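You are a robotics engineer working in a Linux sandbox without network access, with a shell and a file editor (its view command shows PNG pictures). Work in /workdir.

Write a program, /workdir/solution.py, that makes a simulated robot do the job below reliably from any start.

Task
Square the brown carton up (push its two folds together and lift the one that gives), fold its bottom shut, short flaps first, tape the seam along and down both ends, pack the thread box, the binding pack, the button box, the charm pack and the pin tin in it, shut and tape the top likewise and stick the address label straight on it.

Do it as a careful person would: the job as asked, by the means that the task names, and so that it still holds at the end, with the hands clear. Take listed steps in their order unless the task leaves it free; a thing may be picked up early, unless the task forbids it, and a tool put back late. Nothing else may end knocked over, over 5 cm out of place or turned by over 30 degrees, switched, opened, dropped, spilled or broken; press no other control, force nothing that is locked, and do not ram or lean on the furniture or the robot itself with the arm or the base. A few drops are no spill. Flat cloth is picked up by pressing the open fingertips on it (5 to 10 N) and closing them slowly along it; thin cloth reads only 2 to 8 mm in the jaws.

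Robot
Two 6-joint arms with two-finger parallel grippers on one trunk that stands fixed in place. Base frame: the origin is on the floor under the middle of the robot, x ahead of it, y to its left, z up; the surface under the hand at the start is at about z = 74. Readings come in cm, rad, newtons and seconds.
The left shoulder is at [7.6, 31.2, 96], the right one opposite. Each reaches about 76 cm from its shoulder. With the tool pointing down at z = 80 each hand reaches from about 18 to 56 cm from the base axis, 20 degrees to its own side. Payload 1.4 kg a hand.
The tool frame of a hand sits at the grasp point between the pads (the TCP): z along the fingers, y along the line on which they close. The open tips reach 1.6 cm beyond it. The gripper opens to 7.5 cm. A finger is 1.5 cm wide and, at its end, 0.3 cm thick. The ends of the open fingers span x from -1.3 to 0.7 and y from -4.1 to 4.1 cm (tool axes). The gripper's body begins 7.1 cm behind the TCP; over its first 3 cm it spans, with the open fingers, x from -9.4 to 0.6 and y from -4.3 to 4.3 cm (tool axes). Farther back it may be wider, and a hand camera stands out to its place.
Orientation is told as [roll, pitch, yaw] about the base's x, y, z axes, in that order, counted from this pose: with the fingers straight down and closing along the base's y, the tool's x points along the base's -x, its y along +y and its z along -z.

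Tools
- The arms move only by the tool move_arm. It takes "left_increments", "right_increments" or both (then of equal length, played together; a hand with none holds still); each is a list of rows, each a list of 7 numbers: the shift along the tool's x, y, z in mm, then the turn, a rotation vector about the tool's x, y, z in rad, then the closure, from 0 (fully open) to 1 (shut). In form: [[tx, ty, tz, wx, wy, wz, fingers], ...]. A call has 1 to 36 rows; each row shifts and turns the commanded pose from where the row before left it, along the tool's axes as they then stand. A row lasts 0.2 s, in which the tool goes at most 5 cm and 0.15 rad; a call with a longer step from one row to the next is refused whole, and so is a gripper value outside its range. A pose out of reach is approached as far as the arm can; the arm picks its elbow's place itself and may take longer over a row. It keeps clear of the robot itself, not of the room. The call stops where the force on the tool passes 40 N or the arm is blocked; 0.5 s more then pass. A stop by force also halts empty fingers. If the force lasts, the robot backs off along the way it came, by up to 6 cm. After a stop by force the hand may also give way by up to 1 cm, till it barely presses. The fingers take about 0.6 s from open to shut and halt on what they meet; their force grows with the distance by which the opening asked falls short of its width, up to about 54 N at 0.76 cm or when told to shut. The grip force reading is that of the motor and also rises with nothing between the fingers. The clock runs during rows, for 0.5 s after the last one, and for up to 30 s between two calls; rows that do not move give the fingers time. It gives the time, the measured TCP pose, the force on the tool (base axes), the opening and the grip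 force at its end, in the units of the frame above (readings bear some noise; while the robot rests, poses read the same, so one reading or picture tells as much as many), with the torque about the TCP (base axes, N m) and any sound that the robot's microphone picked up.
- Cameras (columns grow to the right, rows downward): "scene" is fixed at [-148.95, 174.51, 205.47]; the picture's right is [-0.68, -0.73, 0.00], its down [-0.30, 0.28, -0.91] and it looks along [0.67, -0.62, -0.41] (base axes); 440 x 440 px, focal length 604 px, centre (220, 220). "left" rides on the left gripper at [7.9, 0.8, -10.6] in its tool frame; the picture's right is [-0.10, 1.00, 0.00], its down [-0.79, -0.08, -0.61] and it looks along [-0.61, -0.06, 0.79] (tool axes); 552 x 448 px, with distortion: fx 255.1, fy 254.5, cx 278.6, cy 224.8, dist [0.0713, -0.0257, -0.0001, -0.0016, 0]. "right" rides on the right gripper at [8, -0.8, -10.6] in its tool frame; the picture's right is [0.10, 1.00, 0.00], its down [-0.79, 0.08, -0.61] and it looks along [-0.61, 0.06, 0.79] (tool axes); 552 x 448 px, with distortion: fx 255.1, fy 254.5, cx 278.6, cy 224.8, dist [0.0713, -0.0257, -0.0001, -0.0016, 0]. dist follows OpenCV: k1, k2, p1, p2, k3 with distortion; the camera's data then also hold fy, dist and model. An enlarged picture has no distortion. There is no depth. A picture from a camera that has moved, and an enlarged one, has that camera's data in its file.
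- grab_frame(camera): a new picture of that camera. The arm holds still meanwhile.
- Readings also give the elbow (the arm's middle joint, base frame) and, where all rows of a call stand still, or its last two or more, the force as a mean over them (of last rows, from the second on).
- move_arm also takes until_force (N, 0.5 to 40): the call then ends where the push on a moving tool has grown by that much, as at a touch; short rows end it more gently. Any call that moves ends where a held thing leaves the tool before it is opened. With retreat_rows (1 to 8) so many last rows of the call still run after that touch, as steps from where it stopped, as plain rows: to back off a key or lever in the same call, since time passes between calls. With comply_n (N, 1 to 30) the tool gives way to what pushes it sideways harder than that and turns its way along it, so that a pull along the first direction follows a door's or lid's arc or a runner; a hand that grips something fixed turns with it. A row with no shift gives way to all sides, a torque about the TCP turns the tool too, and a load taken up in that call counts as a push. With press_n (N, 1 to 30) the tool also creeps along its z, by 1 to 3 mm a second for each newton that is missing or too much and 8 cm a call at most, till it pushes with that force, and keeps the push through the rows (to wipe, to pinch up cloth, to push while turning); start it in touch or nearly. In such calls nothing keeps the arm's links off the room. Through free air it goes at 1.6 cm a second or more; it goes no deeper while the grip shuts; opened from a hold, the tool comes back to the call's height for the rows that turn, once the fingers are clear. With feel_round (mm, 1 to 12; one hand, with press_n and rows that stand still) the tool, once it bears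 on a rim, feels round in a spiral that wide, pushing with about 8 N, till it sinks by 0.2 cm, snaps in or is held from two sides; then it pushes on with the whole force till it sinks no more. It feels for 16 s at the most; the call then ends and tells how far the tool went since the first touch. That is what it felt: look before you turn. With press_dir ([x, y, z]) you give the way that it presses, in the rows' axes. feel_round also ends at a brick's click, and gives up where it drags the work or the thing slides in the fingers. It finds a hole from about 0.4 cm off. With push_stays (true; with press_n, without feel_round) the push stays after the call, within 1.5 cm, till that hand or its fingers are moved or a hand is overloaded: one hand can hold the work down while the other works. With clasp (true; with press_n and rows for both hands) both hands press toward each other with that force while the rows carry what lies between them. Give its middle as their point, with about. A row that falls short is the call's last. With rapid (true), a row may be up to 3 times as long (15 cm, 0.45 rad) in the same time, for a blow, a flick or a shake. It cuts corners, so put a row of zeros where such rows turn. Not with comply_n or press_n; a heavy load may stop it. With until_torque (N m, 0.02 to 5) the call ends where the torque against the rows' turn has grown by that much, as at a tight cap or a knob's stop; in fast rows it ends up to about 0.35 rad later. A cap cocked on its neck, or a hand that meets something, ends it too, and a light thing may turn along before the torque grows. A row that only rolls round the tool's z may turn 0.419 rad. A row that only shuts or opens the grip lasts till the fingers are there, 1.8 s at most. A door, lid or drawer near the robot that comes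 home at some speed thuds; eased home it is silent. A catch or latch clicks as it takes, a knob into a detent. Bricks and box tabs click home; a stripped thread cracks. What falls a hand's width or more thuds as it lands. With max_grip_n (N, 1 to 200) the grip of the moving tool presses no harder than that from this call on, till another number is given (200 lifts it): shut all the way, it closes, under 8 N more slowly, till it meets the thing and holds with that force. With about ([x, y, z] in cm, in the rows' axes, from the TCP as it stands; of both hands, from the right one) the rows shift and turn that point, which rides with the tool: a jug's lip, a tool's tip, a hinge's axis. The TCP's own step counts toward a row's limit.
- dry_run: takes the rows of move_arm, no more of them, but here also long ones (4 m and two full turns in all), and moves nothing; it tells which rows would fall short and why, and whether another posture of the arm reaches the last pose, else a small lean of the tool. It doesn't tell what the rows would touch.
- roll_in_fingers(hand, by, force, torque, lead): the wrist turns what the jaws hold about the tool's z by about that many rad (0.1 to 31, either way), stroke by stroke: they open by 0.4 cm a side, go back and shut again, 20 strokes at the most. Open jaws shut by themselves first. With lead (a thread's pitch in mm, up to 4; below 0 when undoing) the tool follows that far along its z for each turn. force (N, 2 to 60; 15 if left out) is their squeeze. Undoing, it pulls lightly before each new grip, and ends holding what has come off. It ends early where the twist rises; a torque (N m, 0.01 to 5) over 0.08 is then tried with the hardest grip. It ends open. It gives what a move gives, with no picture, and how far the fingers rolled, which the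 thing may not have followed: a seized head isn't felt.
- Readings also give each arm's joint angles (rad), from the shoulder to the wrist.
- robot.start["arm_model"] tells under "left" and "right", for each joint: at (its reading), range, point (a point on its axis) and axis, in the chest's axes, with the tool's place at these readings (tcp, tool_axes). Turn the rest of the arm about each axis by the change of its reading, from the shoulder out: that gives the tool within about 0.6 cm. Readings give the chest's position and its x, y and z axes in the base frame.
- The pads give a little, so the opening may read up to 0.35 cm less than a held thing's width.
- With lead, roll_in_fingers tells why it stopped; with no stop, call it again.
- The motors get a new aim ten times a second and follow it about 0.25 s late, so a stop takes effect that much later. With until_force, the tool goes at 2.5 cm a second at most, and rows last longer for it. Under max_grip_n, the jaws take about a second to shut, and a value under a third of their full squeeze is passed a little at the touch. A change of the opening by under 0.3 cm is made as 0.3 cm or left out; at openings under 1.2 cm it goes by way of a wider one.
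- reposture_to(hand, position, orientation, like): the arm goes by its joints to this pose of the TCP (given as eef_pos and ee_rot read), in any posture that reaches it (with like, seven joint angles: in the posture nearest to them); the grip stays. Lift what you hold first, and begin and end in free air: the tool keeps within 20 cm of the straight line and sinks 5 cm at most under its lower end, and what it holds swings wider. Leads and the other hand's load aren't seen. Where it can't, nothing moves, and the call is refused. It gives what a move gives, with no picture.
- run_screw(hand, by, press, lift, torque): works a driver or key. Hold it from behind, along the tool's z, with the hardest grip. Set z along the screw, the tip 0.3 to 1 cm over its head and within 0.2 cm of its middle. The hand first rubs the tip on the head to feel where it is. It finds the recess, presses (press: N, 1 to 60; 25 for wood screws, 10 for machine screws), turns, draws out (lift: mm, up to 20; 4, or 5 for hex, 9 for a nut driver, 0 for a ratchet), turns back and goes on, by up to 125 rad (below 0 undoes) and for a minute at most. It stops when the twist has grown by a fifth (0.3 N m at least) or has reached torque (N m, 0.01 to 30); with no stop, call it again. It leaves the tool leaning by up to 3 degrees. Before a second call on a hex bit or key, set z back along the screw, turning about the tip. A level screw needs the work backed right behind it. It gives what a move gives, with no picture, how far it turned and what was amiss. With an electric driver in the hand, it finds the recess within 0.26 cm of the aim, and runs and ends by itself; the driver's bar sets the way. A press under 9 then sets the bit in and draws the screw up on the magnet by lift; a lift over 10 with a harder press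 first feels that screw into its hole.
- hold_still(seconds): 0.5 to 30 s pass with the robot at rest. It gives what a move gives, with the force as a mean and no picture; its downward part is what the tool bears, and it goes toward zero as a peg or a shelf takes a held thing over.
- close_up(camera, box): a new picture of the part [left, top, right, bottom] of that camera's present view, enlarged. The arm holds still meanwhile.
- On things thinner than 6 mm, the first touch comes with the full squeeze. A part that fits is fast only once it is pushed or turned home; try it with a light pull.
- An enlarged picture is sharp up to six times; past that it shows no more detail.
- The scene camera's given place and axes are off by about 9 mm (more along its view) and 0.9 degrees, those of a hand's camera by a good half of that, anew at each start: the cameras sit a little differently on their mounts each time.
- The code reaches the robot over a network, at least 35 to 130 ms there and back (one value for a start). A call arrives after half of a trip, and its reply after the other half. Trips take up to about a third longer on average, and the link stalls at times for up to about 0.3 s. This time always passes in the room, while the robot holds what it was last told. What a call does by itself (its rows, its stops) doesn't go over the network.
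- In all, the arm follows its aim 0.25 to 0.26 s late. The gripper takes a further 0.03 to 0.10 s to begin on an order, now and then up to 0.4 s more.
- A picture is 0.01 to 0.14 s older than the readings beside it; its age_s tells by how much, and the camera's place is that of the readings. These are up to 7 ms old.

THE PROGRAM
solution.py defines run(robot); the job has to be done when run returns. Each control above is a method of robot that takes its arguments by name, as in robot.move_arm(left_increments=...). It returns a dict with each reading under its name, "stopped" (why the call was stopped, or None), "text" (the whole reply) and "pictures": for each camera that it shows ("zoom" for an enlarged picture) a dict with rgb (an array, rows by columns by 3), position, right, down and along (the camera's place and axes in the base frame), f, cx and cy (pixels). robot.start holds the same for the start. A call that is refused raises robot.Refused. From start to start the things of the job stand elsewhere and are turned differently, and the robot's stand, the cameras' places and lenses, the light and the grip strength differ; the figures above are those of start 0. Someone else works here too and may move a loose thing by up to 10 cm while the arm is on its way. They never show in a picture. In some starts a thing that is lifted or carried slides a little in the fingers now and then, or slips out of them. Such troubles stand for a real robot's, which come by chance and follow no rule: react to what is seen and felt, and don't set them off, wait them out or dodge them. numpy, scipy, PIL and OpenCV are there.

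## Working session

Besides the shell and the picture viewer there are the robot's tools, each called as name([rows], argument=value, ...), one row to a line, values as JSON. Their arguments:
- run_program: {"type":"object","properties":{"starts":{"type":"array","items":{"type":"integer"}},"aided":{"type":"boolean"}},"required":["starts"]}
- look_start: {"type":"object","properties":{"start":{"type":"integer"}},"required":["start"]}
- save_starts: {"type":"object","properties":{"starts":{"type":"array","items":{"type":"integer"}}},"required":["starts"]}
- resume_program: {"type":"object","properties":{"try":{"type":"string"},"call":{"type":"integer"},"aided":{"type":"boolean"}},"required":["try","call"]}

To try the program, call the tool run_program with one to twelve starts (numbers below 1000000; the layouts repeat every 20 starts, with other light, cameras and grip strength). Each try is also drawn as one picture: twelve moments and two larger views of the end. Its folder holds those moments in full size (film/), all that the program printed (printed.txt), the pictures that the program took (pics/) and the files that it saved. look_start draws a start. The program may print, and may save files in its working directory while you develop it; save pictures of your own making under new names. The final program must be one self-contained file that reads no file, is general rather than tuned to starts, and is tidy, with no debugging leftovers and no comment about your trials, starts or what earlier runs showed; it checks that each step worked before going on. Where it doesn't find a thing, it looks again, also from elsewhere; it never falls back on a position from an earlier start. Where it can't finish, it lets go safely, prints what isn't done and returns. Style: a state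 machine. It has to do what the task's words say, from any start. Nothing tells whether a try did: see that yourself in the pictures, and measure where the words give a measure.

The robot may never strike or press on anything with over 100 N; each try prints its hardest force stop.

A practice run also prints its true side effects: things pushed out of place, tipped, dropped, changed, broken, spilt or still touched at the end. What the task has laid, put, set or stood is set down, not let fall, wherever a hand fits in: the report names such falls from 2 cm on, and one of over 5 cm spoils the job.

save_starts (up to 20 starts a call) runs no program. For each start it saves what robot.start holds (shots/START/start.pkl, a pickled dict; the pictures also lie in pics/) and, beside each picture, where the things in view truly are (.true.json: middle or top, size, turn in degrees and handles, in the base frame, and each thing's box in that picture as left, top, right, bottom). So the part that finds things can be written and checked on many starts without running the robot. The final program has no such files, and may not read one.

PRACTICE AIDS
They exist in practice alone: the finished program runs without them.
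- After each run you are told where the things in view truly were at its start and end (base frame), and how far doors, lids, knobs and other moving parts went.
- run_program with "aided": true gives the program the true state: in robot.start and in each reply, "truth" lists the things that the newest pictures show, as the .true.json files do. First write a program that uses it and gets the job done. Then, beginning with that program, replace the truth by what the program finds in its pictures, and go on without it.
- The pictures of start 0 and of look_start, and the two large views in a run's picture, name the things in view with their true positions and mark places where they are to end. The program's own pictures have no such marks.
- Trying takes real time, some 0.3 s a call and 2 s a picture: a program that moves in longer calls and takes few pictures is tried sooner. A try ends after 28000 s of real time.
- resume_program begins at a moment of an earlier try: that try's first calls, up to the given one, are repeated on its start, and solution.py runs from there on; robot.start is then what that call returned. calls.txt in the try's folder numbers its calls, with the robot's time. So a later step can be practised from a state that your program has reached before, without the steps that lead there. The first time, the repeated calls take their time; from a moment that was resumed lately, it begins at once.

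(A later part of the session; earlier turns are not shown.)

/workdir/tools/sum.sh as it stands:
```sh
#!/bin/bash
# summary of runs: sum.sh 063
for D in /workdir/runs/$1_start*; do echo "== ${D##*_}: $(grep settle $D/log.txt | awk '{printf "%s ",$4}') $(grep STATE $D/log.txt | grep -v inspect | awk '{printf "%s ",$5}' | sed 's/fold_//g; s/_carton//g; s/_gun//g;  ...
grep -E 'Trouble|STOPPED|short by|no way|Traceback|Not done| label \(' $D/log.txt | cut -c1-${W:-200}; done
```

run_program(starts=[20,21,23,26,8,10,11,13,14,15], aided=true)

```text
start 20: the program ran to its end; ended at 1240 s after 592 calls; force stops 0; side effects: none; picture: runs/065_start20/film.png
truly, at the start (base frame, cm): brown carton middle [42.3, -9.7, 74.2], turned -92.0 degrees; thread box middle [58.1, 22.6, 76.1], turned -103.0 degrees; brown carton inside top [37.8, -9.6, 82.3], turned -92.0 degrees; binding pack middle [49.4, 24.6, 75.6], turned -103.0 degrees; button box middle [40.9, 27.7, 75.9], turned -103.0 degrees; charm pack middle [52.8, 12.8, 75.8], turned -103.0 degrees; pin tin middle [41.1, 15.8, 75.7], turned -103.0 degrees; address label middle [60.0, -30.3, 81.5], turned -102.0 degrees; brown carton front bottom flap middle [33.1, -9.5, 74.2], turned to 0.0 degrees (shut 90.0, open 0.0); brown carton left bottom flap middle [33.6, -6.0, 74.8], turned to 0.0 degrees (shut 90.0, open 0.0); brown carton back bottom flap middle [32.7, -25.5, 75.1], turned to 0.0 degrees (shut 90.0, open 0.0); brown carton left wall middle [42.3, -6.2, 74.8], turned to 2.0 degrees (shut 90.0, open 0.0); brown carton back wall middle [41.8, -25.7, 75.1], turned to 178.0 degrees (shut 90.0, open 0.0); brown carton right bottom flap middle [33.0, -29.0, 74.5], turned to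 -0.0 degrees (shut 90.0, open 0.0); brown carton right wall middle [41.7, -29.3, 74.5], turned to 2.0 degrees (shut 90.0, open 0.0); brown carton left top flap middle [51.1, -6.5, 74.8], turned to 0.0 degrees (shut 90.0, open 0.0)
truly, at the end (base frame, cm): brown carton middle [43.3, 4.0, 79.2], turned -14.0 degrees; address label middle [40.5, -7.9, 84.5], turned -104.0 degrees; red tape gun middle [44.7, -47.2, 76.9], turned 2.0 degrees; order board middle [48.4, 20.2, 74.3], turned -103.0 degrees; brown carton back wall middle [39.4, -11.9, 79.2], turned to 90.4 degrees (shut 90.0, open 0.0); label feeder middle [62.6, -30.8, 77.7], turned -102.0 degrees; brown carton back top flap middle [40.4, -7.9, 84.3], turned to 90.3 degrees (shut 90.0, open 0.0)
truly, parts that move: brown carton front bottom flap turns from 90 (shut) to 0 (open) degrees: 0 at the start, -1.5 to 90.3 on the way, 90 at the end; brown carton left bottom flap turns from 90 (shut) to 0 (open) degrees: 0 at the start, 0 to 152 on the way, 89.7 at the end; brown carton back bottom flap turns from 90 (shut) to 0 (open) degrees: 0 at the start, -2.2 to 90.3 on the way, 90 at the end; brown carton left wall turns from 90 (shut) to 0 (open) degrees: 2 at the start, 2 to 135 on the way, 89.6 at the end; brown carton back wall turns from 90 (shut) to 0 (open) degrees: 178 at the start, 45 to 178 on the way, 90.4 at the end; brown carton right bottom flap turns from 90 (shut) to 0 (open) degrees: -0 at the start, -0 to 152.7 on the way, 89.7 at the end; brown carton right wall turns from 90 (shut) to 0 (open) degrees: 2 at the start, 2 to 135 on the way, 89.6 at the end; brown carton left top flap turns from 90 (shut) to 0 (open) degrees: 0 at the start, 0 to 137.9 on the way, 90 at the end

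start 21: the program ran to its end; ended at 1249 s after 596 calls; force stops 0; side effects: none; picture: runs/065_start21/film.png
truly, at the start (base frame, cm): brown carton middle [37.0, -10.2, 74.2], turned -81.0 degrees; thread box middle [56.9, 26.5, 76.1], turned -91.0 degrees; brown carton inside top [32.6, -10.9, 82.3], turned -81.0 degrees; binding pack middle [47.9, 26.6, 75.6], turned -91.0 degrees; button box middle [38.9, 27.8, 75.9], turned -91.0 degrees; charm pack middle [53.7, 15.8, 75.8], turned -91.0 degrees; pin tin middle [41.7, 16.2, 75.7], turned -91.0 degrees; address label middle [62.3, -30.7, 81.5], turned -81.0 degrees; brown carton left bottom flap middle [27.9, -8.0, 74.8], turned to 0.0 degrees (shut 90.0, open 0.0); brown carton left wall middle [36.5, -6.8, 74.8], turned to 2.0 degrees (shut 90.0, open 0.0); brown carton front bottom flap middle [28.0, -11.6, 74.2], turned to 0.0 degrees (shut 90.0, open 0.0); brown carton left top flap middle [45.1, -5.5, 74.8], turned to 0.0 degrees (shut 90.0, open 0.0); brown carton front top flap middle [46.1, -8.9, 74.2], turned to 0.0 degrees (shut 90.0, open 0.0); brown carton back bottom flap middle [30.4, -27.4, 75.1], turned to 0.0 degrees (shut 90.0, open 0.0); brown carton back wall middle [39.4, -26.0, 75.1], turned to 178.0 degrees (shut 90.0, open 0.0); brown carton right bottom flap middle [31.3, -30.8, 74.5], turned to -0.0 degrees (shut 90.0, open 0.0)
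truly, at the end (base frame, cm): brown carton middle [45.3, 3.6, 79.2], turned -15.0 degrees; address label middle [42.0, -7.8, 84.5], turned -105.0 degrees; red tape gun middle [44.2, -46.6, 76.9], turned -2.0 degrees; order board middle [47.8, 22.1, 74.3], turned -91.0 degrees; brown carton back wall middle [41.0, -12.2, 79.2], turned to 90.4 degrees (shut 90.0, open 0.0); brown carton back top flap middle [42.1, -8.3, 84.3], turned to 90.2 degrees (shut 90.0, open 0.0); label feeder middle [64.8, -30.3, 77.7], turned -81.0 degrees
truly, parts that move: brown carton left bottom flap turns from 90 (shut) to 0 (open) degrees: 0 at the start, 0 to 152.3 on the way, 89.7 at the end; brown carton left wall turns from 90 (shut) to 0 (open) degrees: 2 at the start, 2 to 93.8 on the way, 89.6 at the end; brown carton front bottom flap turns from 90 (shut) to 0 (open) degrees: 0 at the start, -2.4 to 90.3 on the way, 90 at the end; brown carton left top flap turns from 90 (shut) to 0 (open) degrees: 0 at the start, 0 to 137.9 on the way, 89.9 at the end; brown carton front top flap turns from 90 (shut) to 0 (open) degrees: 0 at the start, -2.2 to 90.3 on the way, 90.2 at the end; brown carton back bottom flap turns from 90 (shut) to 0 (open) degrees: 0 at the start, -2.5 to 90.3 on the way, 90 at the end; brown carton back wall turns from 90 (shut) to 0 (open) degrees: 178 at the start, 45 to 178 on the way, 90.4 at the end; brown carton right bottom flap turns from 90 (shut) to 0 (open) degrees: -0 at the start, -0 to 150 on the way, 89.7 at the end

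start 23: the program ran to its end; ended at 1228 s after 592 calls; force stops 0; side effects: none; picture: runs/065_start23/film.png
truly, at the start (base frame, cm): brown carton middle [36.3, -10.1, 74.2], turned -96.0 degrees; thread box middle [57.3, 25.8, 76.1], turned -94.0 degrees; brown carton inside top [31.9, -9.6, 82.3], turned -96.0 degrees; binding pack middle [48.3, 26.4, 75.6], turned -94.0 degrees; button box middle [39.4, 28.1, 75.9], turned -94.0 degrees; charm pack middle [53.5, 15.3, 75.8], turned -94.0 degrees; pin tin middle [41.6, 16.4, 75.7], turned -94.0 degrees; address label middle [59.4, -30.1, 81.5], turned -114.0 degrees; brown carton left bottom flap middle [28.0, -5.7, 74.8], turned to 0.0 degrees (shut 90.0, open 0.0); brown carton left wall middle [36.7, -6.6, 74.8], turned to 2.0 degrees (shut 90.0, open 0.0); brown carton front bottom flap middle [27.2, -9.1, 74.2], turned to 0.0 degrees (shut 90.0, open 0.0); brown carton left top flap middle [45.4, -7.6, 74.8], turned to 0.0 degrees (shut 90.0, open 0.0); brown carton front top flap middle [45.4, -11.1, 74.2], turned to 0.0 degrees (shut 90.0, open 0.0); brown carton back bottom flap middle [25.5, -25.0, 75.1], turned to 0.0 degrees (shut 90.0, open 0.0); brown carton back wall middle [34.5, -26.0, 75.1], turned to 178.0 degrees (shut 90.0, open 0.0); brown carton back top flap middle [43.6, -27.0, 75.1], turned to 0.0 degrees (shut 90.0, open 0.0)
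truly, at the end (base frame, cm): brown carton middle [44.0, 3.7, 79.2], turned -15.0 degrees; address label middle [40.9, -7.7, 84.5], turned -104.0 degrees; red tape gun middle [45.1, -47.1, 76.9], turned 0.0 degrees; order board middle [48.0, 21.9, 74.3], turned -94.0 degrees; brown carton back wall middle [39.9, -12.2, 79.2], turned to 90.4 degrees (shut 90.0, open 0.0); label feeder middle [61.8, -31.2, 77.7], turned -114.0 degrees; brown carton back top flap middle [40.9, -8.2, 84.3], turned to 90.2 degrees (shut 90.0, open 0.0)
truly, parts that move: brown carton left bottom flap turns from 90 (shut) to 0 (open) degrees: 0 at the start, 0 to 152.3 on the way, 89.7 at the end; brown carton left wall turns from 90 (shut) to 0 (open) degrees: 2 at the start, 2 to 135 on the way, 89.6 at the end; brown carton front bottom flap turns from 90 (shut) to 0 (open) degrees: 0 at the start, -2.4 to 90.3 on the way, 90 at the end; brown carton left top flap turns from 90 (shut) to 0 (open) degrees: 0 at the start, 0 to 137.9 on the way, 89.9 at the end; brown carton front top flap turns from 90 (shut) to 0 (open) degrees: 0 at the start, -2.2 to 90.3 on the way, 90.2 at the end; brown carton back bottom flap turns from 90 (shut) to 0 (open) degrees: 0 at the start, -2.6 to 90.3 on the way, 90 at the end; brown carton back wall turns from 90 (shut) to 0 (open) degrees: 178 at the start, 45 to 178 on the way, 90.4 at the end; brown carton back top flap turns from 90 (shut) to 0 (open) degrees: 0 at the start, 0 to 90.3 on the way, 90.2 at the end

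start 26: the program ran to its end; ended at 589 s after 305 calls; force stops 0; side effects: none; picture: runs/065_start26/film.png
truly, at the start (base frame, cm): brown carton middle [40.9, -4.7, 74.2], turned -93.0 degrees; thread box middle [56.0, 25.0, 76.1], turned -90.0 degrees; brown carton inside top [36.4, -4.5, 82.3], turned -93.0 degrees; binding pack middle [47.0, 25.0, 75.6], turned -90.0 degrees; button box middle [38.0, 26.0, 75.9], turned -90.0 degrees; charm pack middle [53.0, 14.3, 75.8], turned -90.0 degrees; pin tin middle [41.0, 14.5, 75.7], turned -90.0 degrees; address label middle [59.5, -32.8, 81.5], turned -83.0 degrees; brown carton front bottom flap middle [31.8, -4.2, 74.2], turned to 0.0 degrees (shut 90.0, open 0.0); brown carton left bottom flap middle [32.4, -0.7, 74.8], turned to 0.0 degrees (shut 90.0, open 0.0); brown carton left wall middle [41.1, -1.2, 74.8], turned to 2.0 degrees (shut 90.0, open 0.0); brown carton back bottom flap middle [30.9, -20.2, 75.1], turned to 0.0 degrees (shut 90.0, open 0.0); order board middle [47.0, 20.5, 74.3], turned -90.0 degrees; brown carton back wall middle [40.0, -20.7, 75.1], turned to 178.0 degrees (shut 90.0, open 0.0); brown carton left top flap middle [49.8, -1.6, 74.8], turned to 0.0 degrees (shut 90.0, open 0.0); brown carton front top flap middle [50.0, -5.2, 74.2], turned to 0.0 degrees (shut 90.0, open 0.0)
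truly, at the end (base frame, cm): brown carton middle [48.5, 2.1, 78.3], turned -24.0 degrees; thread box middle [56.0, 25.0, 76.1], turned -90.0 degrees; binding pack middle [47.0, 25.0, 75.6], turned -90.0 degrees; button box middle [38.0, 26.0, 75.9], turned -90.0 degrees; charm pack middle [53.0, 14.3, 75.8], turned -90.0 degrees; pin tin middle [41.0, 14.5, 75.7], turned -90.0 degrees; address label middle [59.5, -32.8, 81.5], turned -83.0 degrees; brown carton left top flap middle [37.5, 5.3, 90.2], turned to -0.1 degrees (shut 90.0, open 0.0); brown carton back top flap middle [46.0, -5.3, 95.2], turned to 1.1 degrees (shut 90.0, open 0.0); brown carton left wall middle [35.4, 0.6, 83.1], turned to 87.6 degrees (shut 90.0, open 0.0); brown carton back wall middle [43.8, -10.3, 87.9], turned to 92.4 degrees (shut 90.0, open 0.0); brown carton front top flap middle [50.6, 6.9, 85.7], turned to 1.3 degrees (shut 90.0, open 0.0); brown carton back bottom flap middle [43.0, -12.0, 79.9], turned to 52.3 degrees (shut 90.0, open 0.0); brown carton right top flap middle [58.9, -4.1, 90.1], turned to -0.0 degrees (shut 90.0, open 0.0); brown carton right bottom flap middle [51.9, -9.9, 79.3], turned to 88.8 degrees (shut 90.0, open 0.0); brown carton front bottom flap middle [45.6, -4.4, 74.2], turned to 53.8 degrees (shut 90.0, open 0.0)
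truly, parts that move: brown carton front bottom flap turns from 90 (shut) to 0 (open) degrees: 0 at the start, -2.7 to 90.3 on the way, 53.8 at the end; brown carton left bottom flap turns from 90 (shut) to 0 (open) degrees: 0 at the start, 0 to 152.9 on the way, 89.1 at the end; brown carton left wall turns from 90 (shut) to 0 (open) degrees: 2 at the start, 2 to 94.2 on the way, 87.6 at the end; brown carton back bottom flap turns from 90 (shut) to 0 (open) degrees: 0 at the start, -3.2 to 90.4 on the way, 52.3 at the end; brown carton back wall turns from 90 (shut) to 0 (open) degrees: 178 at the start, 45 to 178 on the way, 92.4 at the end; brown carton left top flap turns from 90 (shut) to 0 (open) degrees: 0 at the start, -0.1 to 0 on the way, -0.1 at the end; brown carton front top flap turns from 90 (shut) to 0 (open) degrees: 0 at the start, -1.9 to 2.9 on the way, 1.3 at the end; brown carton back top flap turns from 90 (shut) to 0 (open) degrees: 0 at the start, 0 to 3.8 on the way, 1.1 at the end
Trouble in inspect: the carton does not look as it should.
Trouble in inspect: the carton does not look as it should.
Trouble in inspect: the carton does not look as it should.
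Trouble in inspect: the carton does not look as it should.
Trouble in inspect: the carton does not look as it should.
Not done: pack it; shut and tape its top; stick the label on; put the gun back

start 8: the program ran to its end; ended at 1261 s after 605 calls; force stops 0; side effects: none; picture: runs/065_start8/film.png
truly, at the start (base frame, cm): brown carton middle [40.3, -9.4, 74.2], turned -90.0 degrees; thread box middle [55.1, 28.6, 76.1], turned -83.0 degrees; brown carton inside top [35.8, -9.5, 82.3], turned -90.0 degrees; binding pack middle [46.1, 27.6, 75.6], turned -83.0 degrees; button box middle [37.1, 27.5, 75.9], turned -83.0 degrees; charm pack middle [53.3, 17.6, 75.8], turned -83.0 degrees; pin tin middle [41.4, 16.4, 75.7], turned -83.0 degrees; address label middle [59.7, -29.4, 81.5], turned -99.0 degrees; brown carton front bottom flap middle [31.1, -9.5, 74.2], turned to 0.0 degrees (shut 90.0, open 0.0); brown carton left bottom flap middle [31.5, -5.9, 74.8], turned to 0.0 degrees (shut 90.0, open 0.0); brown carton back bottom flap middle [31.2, -25.5, 75.1], turned to 0.0 degrees (shut 90.0, open 0.0); brown carton left wall middle [40.3, -5.9, 74.8], turned to 2.0 degrees (shut 90.0, open 0.0); brown carton back wall middle [40.3, -25.4, 75.1], turned to 178.0 degrees (shut 90.0, open 0.0); brown carton right bottom flap middle [31.6, -29.0, 74.5], turned to -0.0 degrees (shut 90.0, open 0.0); brown carton right wall middle [40.3, -29.0, 74.5], turned to 2.0 degrees (shut 90.0, open 0.0); brown carton left top flap middle [49.0, -5.9, 74.8], turned to 0.0 degrees (shut 90.0, open 0.0)
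truly, at the end (base frame, cm): brown carton middle [43.0, 3.4, 79.2], turned -16.0 degrees; address label middle [39.6, -8.5, 84.5], turned -106.0 degrees; red tape gun middle [43.3, -46.6, 76.9], turned -2.0 degrees; order board middle [46.7, 23.1, 74.3], turned -83.0 degrees; brown carton back wall middle [38.7, -12.4, 79.2], turned to 90.4 degrees (shut 90.0, open 0.0); label feeder middle [62.3, -29.8, 77.7], turned -100.0 degrees; brown carton back top flap middle [39.8, -8.4, 84.3], turned to 90.2 degrees (shut 90.0, open 0.0)
truly, parts that move: brown carton front bottom flap turns from 90 (shut) to 0 (open) degrees: 0 at the start, -2.1 to 90.3 on the way, 90 at the end; brown carton left bottom flap turns from 90 (shut) to 0 (open) degrees: 0 at the start, 0 to 152.1 on the way, 89.7 at the end; brown carton back bottom flap turns from 90 (shut) to 0 (open) degrees: 0 at the start, -2.1 to 90.4 on the way, 90 at the end; brown carton left wall turns from 90 (shut) to 0 (open) degrees: 2 at the start, 2 to 95.2 on the way, 89.6 at the end; brown carton back wall turns from 90 (shut) to 0 (open) degrees: 178 at the start, 45 to 178 on the way, 90.4 at the end; brown carton right bottom flap turns from 90 (shut) to 0 (open) degrees: -0 at the start, -0 to 154.2 on the way, 89.7 at the end; brown carton right wall turns from 90 (shut) to 0 (open) degrees: 2 at the start, 2 to 135 on the way, 89.6 at the end; brown carton left top flap turns from 90 (shut) to 0 (open) degrees: 0 at the start, 0 to 137.9 on the way, 89.9 at the end
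Trouble in pack: a finger landed on the button box.

start 10: the program ran to its end; ended at 1195 s after 572 calls; force stops 0; side effects: none; picture: runs/065_start10/film.png
truly, at the start (base frame, cm): thread box middle [56.0, 25.0, 76.1], turned -90.0 degrees; brown carton inside top [35.0, -8.5, 82.3], turned -90.0 degrees; binding pack middle [47.0, 25.0, 75.6], turned -90.0 degrees; button box middle [38.0, 26.0, 75.9], turned -90.0 degrees; charm pack middle [53.0, 14.3, 75.8], turned -90.0 degrees; pin tin middle [41.0, 14.5, 75.7], turned -90.0 degrees; address label middle [59.9, -31.0, 81.5], turned -90.0 degrees; brown carton front bottom flap middle [30.4, -8.5, 74.2], turned to 0.0 degrees (shut 90.0, open 0.0); brown carton left bottom flap middle [30.8, -5.0, 74.8], turned to 0.0 degrees (shut 90.0, open 0.0); brown carton back bottom flap middle [30.4, -24.5, 75.1], turned to 0.0 degrees (shut 90.0, open 0.0); brown carton left wall middle [39.5, -5.0, 74.8], turned to 2.0 degrees (shut 90.0, open 0.0); brown carton back wall middle [39.5, -24.5, 75.1], turned to 178.0 degrees (shut 90.0, open 0.0); brown carton right bottom flap middle [30.8, -28.0, 74.5], turned to -0.0 degrees (shut 90.0, open 0.0); brown carton right wall middle [39.5, -28.0, 74.5], turned to 2.0 degrees (shut 90.0, open 0.0); brown carton front top flap middle [48.6, -8.5, 74.2], turned to 0.0 degrees (shut 90.0, open 0.0); brown carton left top flap middle [48.2, -5.0, 74.8], turned to 0.0 degrees (shut 90.0, open 0.0)
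truly, at the end (base frame, cm): brown carton middle [45.3, 4.0, 79.2], turned -16.0 degrees; address label middle [41.8, -7.6, 84.5], turned -106.0 degrees; red tape gun middle [45.1, -47.3, 76.9], turned 0.0 degrees; order board middle [47.0, 20.5, 74.3], turned -90.0 degrees; label feeder middle [62.5, -31.0, 77.7], turned -90.0 degrees; brown carton back wall middle [40.8, -11.8, 79.2], turned to 90.4 degrees (shut 90.0, open 0.0); brown carton back top flap middle [41.9, -7.9, 84.3], turned to 90.2 degrees (shut 90.0, open 0.0)
truly, parts that move: brown carton front bottom flap turns from 90 (shut) to 0 (open) degrees: 0 at the start, -2.9 to 90.4 on the way, 90 at the end; brown carton left bottom flap turns from 90 (shut) to 0 (open) degrees: 0 at the start, 0 to 152.2 on the way, 89.7 at the end; brown carton back bottom flap turns from 90 (shut) to 0 (open) degrees: 0 at the start, -2.6 to 90.4 on the way, 90 at the end; brown carton left wall turns from 90 (shut) to 0 (open) degrees: 2 at the start, 2 to 96.2 on the way, 89.6 at the end; brown carton back wall turns from 90 (shut) to 0 (open) degrees: 178 at the start, 45 to 178 on the way, 90.4 at the end; brown carton right bottom flap turns from 90 (shut) to 0 (open) degrees: -0 at the start, -0 to 155.2 on the way, 89.7 at the end; brown carton right wall turns from 90 (shut) to 0 (open) degrees: 2 at the start, 2 to 135 on the way, 89.6 at the end; brown carton front top flap turns from 90 (shut) to 0 (open) degrees: 0 at the start, -2.1 to 90.3 on the way, 90.1 at the end

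start 11: the program ran to its end; ended at 1243 s after 586 calls; force stops 0; side effects: kit charms was dropped, not set down; picture: runs/065_start11/film.png
truly, at the start (base frame, cm): brown carton middle [39.5, -8.5, 74.2], turned -90.0 degrees; thread box middle [56.0, 25.0, 76.1], turned -90.0 degrees; brown carton inside top [35.0, -8.5, 82.3], turned -90.0 degrees; binding pack middle [47.0, 25.0, 75.6], turned -90.0 degrees; button box middle [38.0, 26.0, 75.9], turned -90.0 degrees; charm pack middle [53.0, 14.3, 75.8], turned -90.0 degrees; pin tin middle [41.0, 14.5, 75.7], turned -90.0 degrees; address label middle [59.9, -31.0, 81.5], turned -90.0 degrees; order board middle [47.0, 20.5, 74.3], turned -90.0 degrees; brown carton left bottom flap middle [30.8, -5.0, 74.8], turned to 0.0 degrees (shut 90.0, open 0.0); brown carton front bottom flap middle [30.4, -8.5, 74.2], turned to 0.0 degrees (shut 90.0, open 0.0); brown carton left wall middle [39.5, -5.0, 74.8], turned to 2.0 degrees (shut 90.0, open 0.0); brown carton back bottom flap middle [30.4, -24.5, 75.1], turned to 0.0 degrees (shut 90.0, open 0.0); brown carton back wall middle [39.5, -24.5, 75.1], turned to 178.0 degrees (shut 90.0, open 0.0); brown carton left top flap middle [48.2, -5.0, 74.8], turned to 0.0 degrees (shut 90.0, open 0.0); brown carton front top flap middle [48.6, -8.5, 74.2], turned to 0.0 degrees (shut 90.0, open 0.0)
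truly, at the end (base frame, cm): brown carton middle [43.1, 3.3, 79.2], turned -13.0 degrees; charm pack middle [32.9, 16.5, 75.7], turned -20.0 degrees; address label middle [40.4, -8.4, 84.5], turned -103.0 degrees; red tape gun middle [45.2, -47.1, 76.9], turned -1.0 degrees; order board middle [47.0, 20.5, 74.3], turned -90.0 degrees; brown carton back wall middle [39.6, -12.7, 79.2], turned to 90.5 degrees (shut 90.0, open 0.0); label feeder middle [62.5, -31.0, 77.7], turned -90.0 degrees; brown carton back top flap middle [40.5, -8.8, 84.3], turned to 90.3 degrees (shut 90.0, open 0.0)
truly, parts that move: brown carton left bottom flap turns from 90 (shut) to 0 (open) degrees: 0 at the start, 0 to 151.8 on the way, 89.7 at the end; brown carton front bottom flap turns from 90 (shut) to 0 (open) degrees: 0 at the start, -2.2 to 90.3 on the way, 90 at the end; brown carton left wall turns from 90 (shut) to 0 (open) degrees: 2 at the start, 2 to 97.3 on the way, 89.5 at the end; brown carton back bottom flap turns from 90 (shut) to 0 (open) degrees: 0 at the start, -2.3 to 90.4 on the way, 90 at the end; brown carton back wall turns from 90 (shut) to 0 (open) degrees: 178 at the start, 45 to 178 on the way, 90.5 at the end; brown carton left top flap turns from 90 (shut) to 0 (open) degrees: 0 at the start, 0 to 137.9 on the way, 90 at the end; brown carton front top flap turns from 90 (shut) to 0 (open) degrees: 0 at the start, -2.1 to 90.3 on the way, 90.1 at the end; brown carton back top flap turns from 90 (shut) to 0 (open) degrees: 0 at the start, -0.1 to 90.3 on the way, 90.3 at the end
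Trouble in pack: the hand missed the button box.

start 13: the program ran to its end; ended at 1241 s after 585 calls; force stops 0; side effects: none; picture: runs/065_start13/film.png
truly, at the start (base frame, cm): brown carton middle [39.5, -8.5, 74.2], turned -90.0 degrees; thread box middle [56.0, 25.0, 76.1], turned -90.0 degrees; brown carton inside top [35.0, -8.5, 82.3], turned -90.0 degrees; binding pack middle [47.0, 25.0, 75.6], turned -90.0 degrees; button box middle [38.0, 26.0, 75.9], turned -90.0 degrees; charm pack middle [53.0, 14.3, 75.8], turned -90.0 degrees; pin tin middle [41.0, 14.5, 75.7], turned -90.0 degrees; address label middle [59.9, -31.0, 81.5], turned -90.0 degrees; red tape gun middle [44.9, -47.0, 76.9], turned 0.0 degrees; brown carton right bottom flap middle [30.8, -28.0, 74.5], turned to -0.0 degrees (shut 90.0, open 0.0); brown carton back bottom flap middle [30.4, -24.5, 75.1], turned to 0.0 degrees (shut 90.0, open 0.0); brown carton right wall middle [39.5, -28.0, 74.5], turned to 2.0 degrees (shut 90.0, open 0.0); brown carton back wall middle [39.5, -24.5, 75.1], turned to 178.0 degrees (shut 90.0, open 0.0); brown carton right top flap middle [48.2, -28.0, 74.5], turned to -0.0 degrees (shut 90.0, open 0.0); brown carton back top flap middle [48.6, -24.5, 75.1], turned to 0.0 degrees (shut 90.0, open 0.0); order board middle [47.0, 20.5, 74.3], turned -90.0 degrees
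truly, at the end (base frame, cm): brown carton middle [44.2, 3.6, 79.2], turned -13.0 degrees; address label middle [41.5, -8.3, 84.5], turned -102.0 degrees; red tape gun middle [45.1, -47.0, 76.9], turned 0.0 degrees; order board middle [47.0, 20.5, 74.3], turned -90.0 degrees; brown carton back wall middle [40.7, -12.4, 79.2], turned to 90.5 degrees (shut 90.0, open 0.0); label feeder middle [62.5, -31.0, 77.7], turned -90.0 degrees; brown carton back top flap middle [41.6, -8.5, 84.3], turned to 90.2 degrees (shut 90.0, open 0.0)
truly, parts that move: brown carton right bottom flap turns from 90 (shut) to 0 (open) degrees: -0 at the start, -0 to 149.8 on the way, 89.7 at the end; brown carton back bottom flap turns from 90 (shut) to 0 (open) degrees: 0 at the start, -2.9 to 90.3 on the way, 90 at the end; brown carton right wall turns from 90 (shut) to 0 (open) degrees: 2 at the start, 2 to 135 on the way, 89.5 at the end; brown carton back wall turns from 90 (shut) to 0 (open) degrees: 178 at the start, 45 to 178 on the way, 90.5 at the end; brown carton right top flap turns from 90 (shut) to 0 (open) degrees: -0 at the start, -0 to 143.5 on the way, 90 at the end; brown carton back top flap turns from 90 (shut) to 0 (open) degrees: 0 at the start, 0 to 90.3 on the way, 90.2 at the end; brown carton front bottom flap turns from 90 (shut) to 0 (open) degrees: 0 at the start, -2.1 to 90.3 on the way, 90 at the end; brown carton left wall turns from 90 (shut) to 0 (open) degrees: 2 at the start, 2 to 96.9 on the way, 89.5 at the end
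Trouble in tape: an arm was stopped: stopped in row 6 (right hand): the held thing left the tool; the commanded pose is now the measured one.

start 14: the program ran to its end; ended at 1297 s after 599 calls; force stops 0; side effects: none; picture: runs/065_start14/film.png
truly, at the start (base frame, cm): thread box middle [56.0, 25.0, 76.1], turned -90.0 degrees; brown carton inside top [35.0, -8.5, 82.3], turned -90.0 degrees; binding pack middle [47.0, 25.0, 75.6], turned -90.0 degrees; button box middle [38.0, 26.0, 75.9], turned -90.0 degrees; charm pack middle [53.0, 14.3, 75.8], turned -90.0 degrees; pin tin middle [41.0, 14.5, 75.7], turned -90.0 degrees; address label middle [59.9, -31.0, 81.5], turned -90.0 degrees; brown carton front bottom flap middle [30.4, -8.5, 74.2], turned to 0.0 degrees (shut 90.0, open 0.0); brown carton left bottom flap middle [30.8, -5.0, 74.8], turned to 0.0 degrees (shut 90.0, open 0.0); brown carton left wall middle [39.5, -5.0, 74.8], turned to 2.0 degrees (shut 90.0, open 0.0); brown carton back bottom flap middle [30.4, -24.5, 75.1], turned to 0.0 degrees (shut 90.0, open 0.0); brown carton back wall middle [39.5, -24.5, 75.1], turned to 178.0 degrees (shut 90.0, open 0.0); brown carton right bottom flap middle [30.8, -28.0, 74.5], turned to -0.0 degrees (shut 90.0, open 0.0); brown carton left top flap middle [48.2, -5.0, 74.8], turned to 0.0 degrees (shut 90.0, open 0.0); brown carton right wall middle [39.5, -28.0, 74.5], turned to 2.0 degrees (shut 90.0, open 0.0); brown carton front top flap middle [48.6, -8.5, 74.2], turned to 0.0 degrees (shut 90.0, open 0.0)
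truly, at the end (base frame, cm): brown carton middle [43.5, 3.5, 79.2], turned -12.0 degrees; address label middle [40.8, -8.4, 84.5], turned -102.0 degrees; red tape gun middle [45.1, -47.0, 76.9], turned 0.0 degrees; order board middle [47.0, 20.5, 74.3], turned -90.0 degrees; brown carton back wall middle [40.1, -12.5, 79.2], turned to 90.5 degrees (shut 90.0, open 0.0); label feeder middle [62.5, -31.0, 77.7], turned -90.0 degrees; brown carton back top flap middle [41.0, -8.5, 84.3], turned to 90.2 degrees (shut 90.0, open 0.0)
truly, parts that move: brown carton front bottom flap turns from 90 (shut) to 0 (open) degrees: 0 at the start, -1.6 to 90.3 on the way, 90 at the end; brown carton left bottom flap turns from 90 (shut) to 0 (open) degrees: 0 at the start, 0 to 151.8 on the way, 89.7 at the end; brown carton left wall turns from 90 (shut) to 0 (open) degrees: 2 at the start, 2 to 97.3 on the way, 89.5 at the end; brown carton back bottom flap turns from 90 (shut) to 0 (open) degrees: 0 at the start, -2.5 to 90.3 on the way, 90 at the end; brown carton back wall turns from 90 (shut) to 0 (open) degrees: 178 at the start, 45 to 178 on the way, 90.5 at the end; brown carton right bottom flap turns from 90 (shut) to 0 (open) degrees: -0 at the start, -0 to 149.2 on the way, 89.7 at the end; brown carton left top flap turns from 90 (shut) to 0 (open) degrees: 0 at the start, 0 to 137.9 on the way, 89.9 at the end; brown carton right wall turns from 90 (shut) to 0 (open) degrees: 2 at the start, 2 to 135 on the way, 89.5 at the end
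Trouble in return_gun: an arm was stopped: stopped in row 6 (right hand): the held thing left the tool; the commanded pose is now the measured one.
Trouble in return_gun: an arm was stopped: stopped in row 6 (right hand): the held thing left the tool; the commanded pose is now the measured one.

start 15: the program ran to its end; ended at 1285 s after 589 calls; force stops 0; side effects: none; picture: runs/065_start15/film.png
truly, at the start (base frame, cm): thread box middle [56.0, 25.0, 76.1], turned -90.0 degrees; brown carton inside top [35.0, -8.5, 82.3], turned -90.0 degrees; binding pack middle [47.0, 25.0, 75.6], turned -90.0 degrees; button box middle [38.0, 26.0, 75.9], turned -90.0 degrees; charm pack middle [53.0, 14.3, 75.8], turned -90.0 degrees; pin tin middle [41.0, 14.5, 75.7], turned -90.0 degrees; address label middle [59.9, -31.0, 81.5], turned -90.0 degrees; brown carton back bottom flap middle [30.4, -24.5, 75.1], turned to 0.0 degrees (shut 90.0, open 0.0); brown carton front bottom flap middle [30.4, -8.5, 74.2], turned to 0.0 degrees (shut 90.0, open 0.0); brown carton left bottom flap middle [30.8, -5.0, 74.8], turned to 0.0 degrees (shut 90.0, open 0.0); brown carton back wall middle [39.5, -24.5, 75.1], turned to 178.0 degrees (shut 90.0, open 0.0); brown carton right bottom flap middle [30.8, -28.0, 74.5], turned to -0.0 degrees (shut 90.0, open 0.0); brown carton left wall middle [39.5, -5.0, 74.8], turned to 2.0 degrees (shut 90.0, open 0.0); brown carton right wall middle [39.5, -28.0, 74.5], turned to 2.0 degrees (shut 90.0, open 0.0); brown carton back top flap middle [48.6, -24.5, 75.1], turned to 0.0 degrees (shut 90.0, open 0.0); brown carton front top flap middle [48.6, -8.5, 74.2], turned to 0.0 degrees (shut 90.0, open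 0.0)
truly, at the end (base frame, cm): brown carton middle [44.3, 4.3, 79.2], turned -13.0 degrees; address label middle [41.5, -7.6, 84.5], turned -102.0 degrees; red tape gun middle [45.1, -47.1, 76.9], turned 0.0 degrees; order board middle [47.0, 20.5, 74.3], turned -90.0 degrees; label feeder middle [62.5, -31.0, 77.7], turned -90.0 degrees; brown carton back wall middle [40.9, -11.7, 79.2], turned to 90.5 degrees (shut 90.0, open 0.0); brown carton back top flap middle [41.7, -7.7, 84.3], turned to 90.3 degrees (shut 90.0, open 0.0)
truly, parts that move: brown carton back bottom flap turns from 90 (shut) to 0 (open) degrees: 0 at the start, -3.2 to 90.3 on the way, 90 at the end; brown carton front bottom flap turns from 90 (shut) to 0 (open) degrees: 0 at the start, -2.2 to 90.3 on the way, 90 at the end; brown carton left bottom flap turns from 90 (shut) to 0 (open) degrees: 0 at the start, 0 to 152.4 on the way, 89.7 at the end; brown carton back wall turns from 90 (shut) to 0 (open) degrees: 178 at the start, 45 to 178 on the way, 90.5 at the end; brown carton right bottom flap turns from 90 (shut) to 0 (open) degrees: -0 at the start, -0 to 153 on the way, 89.7 at the end; brown carton left wall turns from 90 (shut) to 0 (open) degrees: 2 at the start, 2 to 96 on the way, 89.5 at the end; brown carton right wall turns from 90 (shut) to 0 (open) degrees: 2 at the start, 2 to 135 on the way, 89.5 at the end; brown carton back top flap turns from 90 (shut) to 0 (open) degrees: 0 at the start, 0 to 90.3 on the way, 90.3 at the end
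Trouble in pack: the hand missed the button box.
```

```bash
cd /workdir && tools/sum.sh 065; for s in 11 13 14; do echo "--- $s"; grep -nE 'held|left the|slid|thud' runs/065_start$s/log.txt | cut -c1-170; done
```

```text
== start10: oxooo-oooooooooooo  square stand short move long tape turn_over stand PACK5 move short long tape align label return 
27    find address label (58.75 -31.35 -0.25) 584 0.89 0.84 0.84  err (-0.05 -0.06 0 -0.25)
516    find address label (58.79 -31.39 -0.4) 66 0.91 0.89 0.89  err (-0.02 -0.1 0 -0.4)
549    label (-0.34 -0.07 -0.05) 0.64 (84.4 84.5)
== start11: oxooo-oooooo-ooooo  square stand short move long tape turn_over stand pack pack pack recover pack pack pack move short long tape align label return 
27    find address label (60.67 -30.57 0.4) 566 0.87 0.77 0.77  err (0.17 0.11 0 0.4)
296 PRINT Trouble in pack: the hand missed the button box.
531    find address label (60.62 -30.56 0.24) 66 0.88 0.85 0.85  err (0.12 0.13 0 0.24)
563    label (-0.17 0.09 -0.05) -0.37 (84.4 84.5)
== start13: ooooo-oooooooooooo  square stand short move long tape turn_over stand PACK5 move short long tape recover tape align label return 
27    find address label (59.35 -31.18 180.1) 414 0.89 0.93 0.93  err (-0.01 0.01 0 0.05)
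431    STOPPED stopped in row 6 (right hand): the held thing left the tool; the commanded pose is now the measured one | right joints allow a turn about the tool's z of: [0.524, -3.665] / stopped in r
431 PRINT Trouble in tape: an arm was stopped: stopped in row 6 (right hand): the held thing left the tool; the commanded pose is now the measured one.
528    find address label (59.43 -31.12 179.9) 66 0.89 0.90 0.90  err (0.07 0.07 0 -0.09)
560    label (-0.22 -0.19 -0.05) 0.60 (84.4 84.5)
== start14: ooooo-oooooooooooo  square stand short move long tape turn_over stand PACK5 move short long tape align label return recover return recover return 
27    find address label (60.35 -30.9 180) 473 0.92 0.84 0.84  err (0.1 0.04 0 0.04)
510    find address label (60.33 -30.91 0.08) 66 0.91 0.90 0.90  err (0.08 0.03 0 0.08)
542    label (-0.2 -0.18 -0.05) 0.21 (84.4 84.5)
555    STOPPED stopped in row 6 (right hand): the held thing left the tool; the commanded pose is now the measured one | right joints allow a turn about the tool's z of: [3.665, -0.349] / stopped in r
555 PRINT Trouble in return_gun: an arm was stopped: stopped in row 6 (right hand): the held thing left the tool; the commanded pose is now the measured one.
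572    STOPPED stopped in row 6 (right hand): the held thing left the tool; the commanded pose is now the measured one | right joints allow a turn about the tool's z of: [3.84, -0.349] / stopped in ro
572 PRINT Trouble in return_gun: an arm was stopped: stopped in row 6 (right hand): the held thing left the tool; the commanded pose is now the measured one.
== start15: ooooo-ooooooooooo-  square stand short move long tape turn_over stand pack pack pack recover pack pack pack move short long tape align label return 
27    find address label (59.28 -31.6 179.7) 507 0.93 0.91 0.91  err (-0.03 -0.13 0 -0.29)
300 PRINT Trouble in pack: the hand missed the button box.
534    find address label (59.29 -31.6 179.6) 66 0.91 0.91 0.91  err (-0.03 -0.14 0 -0.43)
566    label (-0.37 -0.19 -0.05) 0.63 (84.4 84.5)
== start20: o-ooo-oooooooooooo  align square stand short move long tape turn_over stand PACK5 move short long tape align label return 
27    find address label (60.69 -30.35 -11.38) 537 0.92 0.99 0.99  err (0.12 0.12 0 0.62)
537    find address label (60.68 -30.36 168.4) 66 0.89 0.90 0.90  err (0.11 0.11 0 0.41)
569    label (0.11 -0.22 -0.05) 0.57 (84.4 84.5)
== start21: ooooo-ooooooo-oooo  align square stand short move long tape turn_over stand PACK5 move short long tape align label return 
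27    find address label (61.48 -30.51 189.3) 414 0.90 0.84 0.84  err (0.04 0.08 0 0.29)
541    find address label (61.53 -30.48 189.3) 66 0.90 0.88 0.88  err (0.09 0.12 0 0.33)
573    label (-0.23 0.23 -0.05) -0.16 (84.5 84.5)
== start23: ooooo-oooooooooooo  align square stand short move long tape turn_over stand PACK5 move short long tape align label return 
27    find address label (59.94 -29.93 156.2) 557 0.93 0.99 0.99  err (0.05 0.07 0 0.21)
537    find address label (59.93 -29.95 156) 66 0.90 0.89 0.89  err (0.04 0.05 0 -0.03)
569    label (-0.11 0.31 -0.05) 0.73 (84.5 84.5)
== start26: oooooooooooooooooo  align square stand short move long tape turn_over stand recover recover recover recover recover 
27    find address label (58.69 -33.11 6.75) 509 0.93 0.99 0.99  err (-0 0.02 0 -0.25)
273 PRINT Trouble in inspect: the carton does not look as it should.
281 PRINT Trouble in inspect: the carton does not look as it should.
289 PRINT Trouble in inspect: the carton does not look as it should.
297 PRINT Trouble in inspect: the carton does not look as it should.
305 PRINT Trouble in inspect: the carton does not look as it should.
305 PRINT Not done: pack it; shut and tape its top; stick the label on; put the gun back
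== start8: oooooooo-ooooooooo  align square stand short move long tape turn_over stand pack pack pack recover pack pack pack move short long tape align label return 
27    find address label (60.87 -29.28 170.7) 539 0.94 0.98 0.98  err (0.05 0.03 0 -0.26)
313 PRINT Trouble in pack: a finger landed on the button box.
550    find address label (60.88 -29.26 170.5) 66 0.91 0.87 0.87  err (0.06 0.05 0 -0.46)
582    label (-0.18 -0.48 -0.05) 0.09 (84.5 84.6)
--- 11
10:35    held gunup red tape gun off (0.11 -0.23 0.15) tilt 0 yaw -1.83 2.18
11:37    held gundown red tape gun off (-0.06 0.02 0.04) tilt 0 yaw -0.99 2.18
34:161    held gunup red tape gun off (0.04 0.08 -0.01) tilt 1 yaw -0.93 2.18
65:206    held gundown red tape gun off (0.12 0.12 0.01) tilt 1 yaw -0.66 2.18
80:256    held lifted thread box off (0.38 0.25 0.09) tilt 1 yaw -1.28 4.88
81:258    held entry thread box off (0.02 -0.28 0.06) tilt 24 yaw -1.40 4.88
88:277    held lifted binding pack off (0.26 0.13 -0.08) tilt 1 yaw -1.51 4.36
89:279    held entry binding pack off (0.16 -0.35 -0.13) tilt 24 yaw -1.40 4.36
102:317    held lifted button box off (0.25 0.11 -0.02) tilt 1 yaw -0.01 4.07
103:319    held entry button box off (0.21 -0.19 0.02) tilt 6 yaw -0.37 4.07
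108:335    held lifted charm pack off (0.23 -0.05 0.02) tilt 1 yaw -0.45 5.54
109:337    held entry charm pack off (-0.05 -0.16 -0.08) tilt 24 yaw -0.49 5.54
113:345    ! heard: thud
115:353    held lifted pin tin off (-0.07 0.03 0.02) tilt 1 yaw 0.08 5.26
116:356    held entry pin tin off (-0.07 -0.35 -0.1) tilt 4 yaw -0.56 5.26
134:455    held gunup red tape gun off (-0.13 0.03 -0.27) tilt 1 yaw -1.22 2.18
164:501    held gundown red tape gun off (-0.01 0.08 -0.29) tilt 1 yaw -0.91 2.18
180:577    held gunup red tape gun off (0.18 0.1 -0.31) tilt 1 yaw -0.80 2.18
181:579    held gundown red tape gun off (0.29 -0.12 -0.3) tilt 1 yaw -1.28 2.18
--- 13
10:35    held gunup red tape gun off (-0 -0.19 -0.02) tilt 0 yaw -0.93 2.17
11:37    held gundown red tape gun off (-0.02 -0.12 0.05) tilt 0 yaw 0.14 2.17
34:162    held gunup red tape gun off (-0.05 -0.13 -0.19) tilt 1 yaw 0.25 2.17
63:206    held gundown red tape gun off (0.02 -0.06 -0.5) tilt 3 yaw 0.04 2.17
77:256    held lifted thread box off (0.17 -0.09 0.05) tilt 1 yaw -0.37 4.86
78:258    held entry thread box off (-0 -0.24 0.08) tilt 23 yaw -1.32 4.86
86:277    held lifted binding pack off (0.24 -0.02 -0.06) tilt 1 yaw -1.02 4.33
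87:279    held entry binding pack off (-0.04 -0.32 -0.19) tilt 28 yaw -0.57 4.33
94:298    held lifted button box off (-0.06 -0.05 -0.05) tilt 0 yaw -0.27 4.07
95:300    held entry button box off (-0.08 -0.09 -0.03) tilt 5 yaw -0.23 4.07
100:316    held lifted charm pack off (-0.05 -0.15 -0.18) tilt 1 yaw -0.08 5.55
101:318    held entry charm pack off (-0.28 -0.1 -0.42) tilt 29 yaw -0.13 5.55
107:334    held lifted pin tin off (-0.28 -0.04 -0.1) tilt 1 yaw 1.25 5.28
108:336    held entry pin tin off (-0.4 -0.08 0) tilt 4 yaw 1.80 5.28
126:431    STOPPED stopped in row 6 (right hand): the held thing left the tool; the commanded pose is now the measured one | right joints allow a turn about the tool's z 
127:431    ! stopped in row 6 (right hand): the held thing left the tool; the commanded pose is now the measured one
128:431 PRINT Trouble in tape: an arm was stopped: stopped in row 6 (right hand): the held thing left the tool; the commanded pose is now the measured one.
136:451    held gunup red tape gun off (-0.04 -0.15 -0.17) tilt 0 yaw 0.13 2.17
169:497    held gundown red tape gun off (0.12 -0.08 -0.14) tilt 0 yaw 0.16 2.17
186:576    held gunup red tape gun off (-0.11 -0.13 -0.07) tilt 0 yaw -0.37 2.17
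187:578    held gundown red tape gun off (-0.03 -0.19 -0.08) tilt 0 yaw -0.02 2.17
--- 14
10:35    held gunup red tape gun off (0.08 -0.01 0.05) tilt 0 yaw -0.40 2.18
11:37    held gundown red tape gun off (0.13 -0.07 0.08) tilt 0 yaw -0.87 2.18
34:161    held gunup red tape gun off (-0.03 -0.02 0.02) tilt 1 yaw 0.25 2.18
63:206    held gundown red tape gun off (0.15 0.08 0.02) tilt 0 yaw -0.05 2.18
77:257    held lifted thread box off (0.27 0.1 -0.15) tilt 1 yaw -0.23 4.85
78:259    held entry thread box off (0.12 -0.33 -0.05) tilt 24 yaw -0.17 4.85
85:278    held lifted binding pack off (0.17 0.12 0.04) tilt 1 yaw -0.24 4.34
86:280    held entry binding pack off (0.24 -0 -0) tilt 24 yaw -0.70 4.34
92:299    held lifted button box off (0.13 0.12 0.06) tilt 1 yaw -0.30 4.08
93:301    held entry button box off (0.1 -0.32 0.09) tilt 5 yaw -0.20 4.08
98:317    held lifted charm pack off (-0.07 -0.01 0.1) tilt 1 yaw 0.04 5.52
99:319    held entry charm pack off (-0.18 -0.09 -0.02) tilt 23 yaw 0.03 5.52
104:335    held lifted pin tin off (-0.11 0.1 -0.07) tilt 1 yaw -0.12 5.28
105:337    held entry pin tin off (-0.05 -0.07 0.01) tilt 5 yaw 0.25 5.28
123:433    held gunup red tape gun off (0.17 -0 -0.34) tilt 1 yaw 0.20 2.18
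153:478    held gundown red tape gun off (0.15 0.04 -0.23) tilt 1 yaw -0.08 2.18
169:555    STOPPED stopped in row 6 (right hand): the held thing left the tool; the commanded pose is now the measured one | right joints allow a turn about the tool's z 
170:555    ! stopped in row 6 (right hand): the held thing left the tool; the commanded pose is now the measured one
171:555 PRINT Trouble in return_gun: an arm was stopped: stopped in row 6 (right hand): the held thing left the tool; the commanded pose is now the measured one.
178:572    STOPPED stopped in row 6 (right hand): the held thing left the tool; the commanded pose is now the measured one | right joints allow a turn about the tool's z 
179:572    ! stopped in row 6 (right hand): the held thing left the tool; the commanded pose is now the measured one
180:572 PRINT Trouble in return_gun: an arm was stopped: stopped in row 6 (right hand): the held thing left the tool; the commanded pose is now the measured one.
187:590    held gunup red tape gun off (0.07 -0.01 -0.25) tilt 1 yaw 0.11 2.18
188:592    held gundown red tape gun off (0.09 -0.19 -0.16) tilt 1 yaw -0.33 2.18
```

```bash
cd /workdir && sed -n 105,122p runs/065_start11/log.txt | cut -c1-260; sed -n 335,350p runs/065_start11/calls.txt | cut -c1-200; echo; grep -n -A22 'STATE . . tape' runs/065_start26/log.txt | tail -3 | cut -c1-200; tail -32 runs/065_start26/log.txt | cut -c1-220
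```

```text
324    inside thread(1.7 3.5 -3.1 4.7 3) binding(2.1 -4.3 -3.7 -7.3 3) button(-7.1 -3.9 -3.3 -0.3 0) moved (-0.09 -0.34 0)
324 STATE 2 2 pack 1
333 charm pack 5.54
335    held lifted charm pack off (0.23 -0.05 0.02) tilt 1 yaw -0.45 5.54
337    held entry charm pack off (-0.05 -0.16 -0.08) tilt 24 yaw -0.49 5.54
339 down (-0.1 -0.07 -0.26) 5.54
342    inside thread(1.7 3.5 -3.1 4.6 3) binding(2.1 -4.3 -3.7 -7.4 3) button(-7.1 -3.9 -3.3 -0.4 0) charm(-2.7 0 15 1.6 32) moved (-0.09 -0.35 0)
342 STATE 2 1 pack 1
345    ! heard: thud
351 pin tin 5.26
353    held lifted pin tin off (-0.07 0.03 0.02) tilt 1 yaw 0.08 5.26
356    held entry pin tin off (-0.07 -0.35 -0.1) tilt 4 yaw -0.56 5.26
358 down (-0.05 -0.14 -0.03) 5.26
361    inside thread(1.7 3.5 -3.1 4.6 3) binding(2.1 -4.3 -3.7 -7.4 3) button(-7.1 -3.9 -3.3 -0.4 0) pin(-6.9 3 -3.4 -0.4 0) moved (-0.08 -0.35 0)
361 STATE 3 0 inspect 1
366 carton stands (43.09 -7.4 149.1) sh -2 fl (-0 2 2 -0) un (90 90 90 90) q (242 0.9) | err (0.04 0.11 -0.27) sh 0 (-0 2 1 0) res 0.08
366 STATE 3 0 move_carton 1
366 shift left 3 (45.32 0.84 90.37) (0.49 -0.3 -0.82)
335 673.6 s grab_frame
336 680.2 s move_arm
337 680.2 s grab_frame
338 683.9 s move_arm
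339 685.1 s move_arm
340 686.5 s move_arm
341 689.7 s move_arm
342 689.8 s grab_frame
343 690.6 s move_arm
344 694.3 s move_arm
345 695.5 s move_arm
346 695.5 s grab_frame
347 698.4 s move_arm
348 698.5 s grab_frame
349 699.5 s move_arm
350 701.1 s move_arm

55-207 roll (4.5 6.65 59) (4.77 0.03 6.62) (0.74 -0.7 -0.69) 2.18 59.47
56-208 roll (7.5 6.65 51) (8.06 -0.05 6.61) (0.41 -1.03 -0.96) 2.18 52.01
57-209 roll (10 6.65 45) (10.46 -0.23 6.62) (0.53 -0.48 -0.63) 2.18 45.75
219 roll (13.05 1.05 40) (13.22 0.1 0.76) (-1.89 -3.05 -2.91) 2.18 39.66
220 roll (13.05 -0.05 40) (13.18 0.1 -0.17) (-2.18 -3.5 -3.19) 2.18 39.55
226 cut 72
233    held gundown red tape gun off (0.56 -0.04 -1.12) tilt 8 yaw -0.33 2.18
237 STATE 2 5 inspect 1
243 carton stands (44.84 -8.41 148.8) sh -3 fl (90 90 90 90) un (0 0 0 0) q (276 0.78) | err (0.09 0.14 -0.6) sh -0 (-2 -1 42 37) res 0.08
243 STATE 2 5 turn_over 1
252 STATE 2 5 inspect 2
258 carton lying (40.43 -8.66 89.04) sh -1 fl (0 0 0 0) un (90 90 90 90) q (257 0.86) | err (-0.01 -0.06 -0.21) sh 1 (0 0 -1 -1) res 0.07
258 STATE 2 5 stand 1
264 flap 0.26
268 STATE 2 5 inspect 3
273 carton stands (47.14 -2.53 156) sh -6 fl (14 96 0 111) un (90 90 90 90) q (239 0.33) | err (1.13 0.23 -4.76) sh -3 (15 96 -1 109) res 8.62
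273 PRINT Trouble in inspect: the carton does not look as it should.
273 STATE 2 5 recover 1
277 STATE 2 5 inspect 4
281 carton stands (47.17 -2.55 156.1) sh -6 fl (11 96 1 111) un (90 90 90 90) q (243 0.33) | err (1.16 0.21 -4.67) sh -3 (11 96 -0 109) res 8.62
281 PRINT Trouble in inspect: the carton does not look as it should.
281 STATE 2 5 recover 2
285 STATE 2 5 inspect 5
289 carton stands (47.16 -2.52 155.9) sh -6 fl (14 96 0 111) un (90 90 90 90) q (241 0.33) | err (1.15 0.24 -4.8) sh -3 (14 96 -1 110) res 8.62
289 PRINT Trouble in inspect: the carton does not look as it should.
289 STATE 2 5 recover 3
293 STATE 2 5 inspect 6
297 carton stands (47.16 -2.53 156) sh -5 fl (11 96 0 110) un (90 90 90 90) q (241 0.33) | err (1.15 0.23 -4.76) sh -3 (11 96 -1 109) res 8.62
297 PRINT Trouble in inspect: the carton does not look as it should.
297 STATE 2 5 recover 4
301 STATE 2 5 inspect 7
305 carton stands (47.42 -2.64 155.9) sh -4 fl (11 96 1 103) un (90 90 90 90) q (237 0.34) | err (1.41 0.12 -4.81) sh -2 (11 96 -0 102) res 8.62
305 PRINT Trouble in inspect: the carton does not look as it should.
305 STATE 2 5 recover 5
305 PRINT Not done: pack it; shut and tape its top; stick the label on; put the gun back
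```

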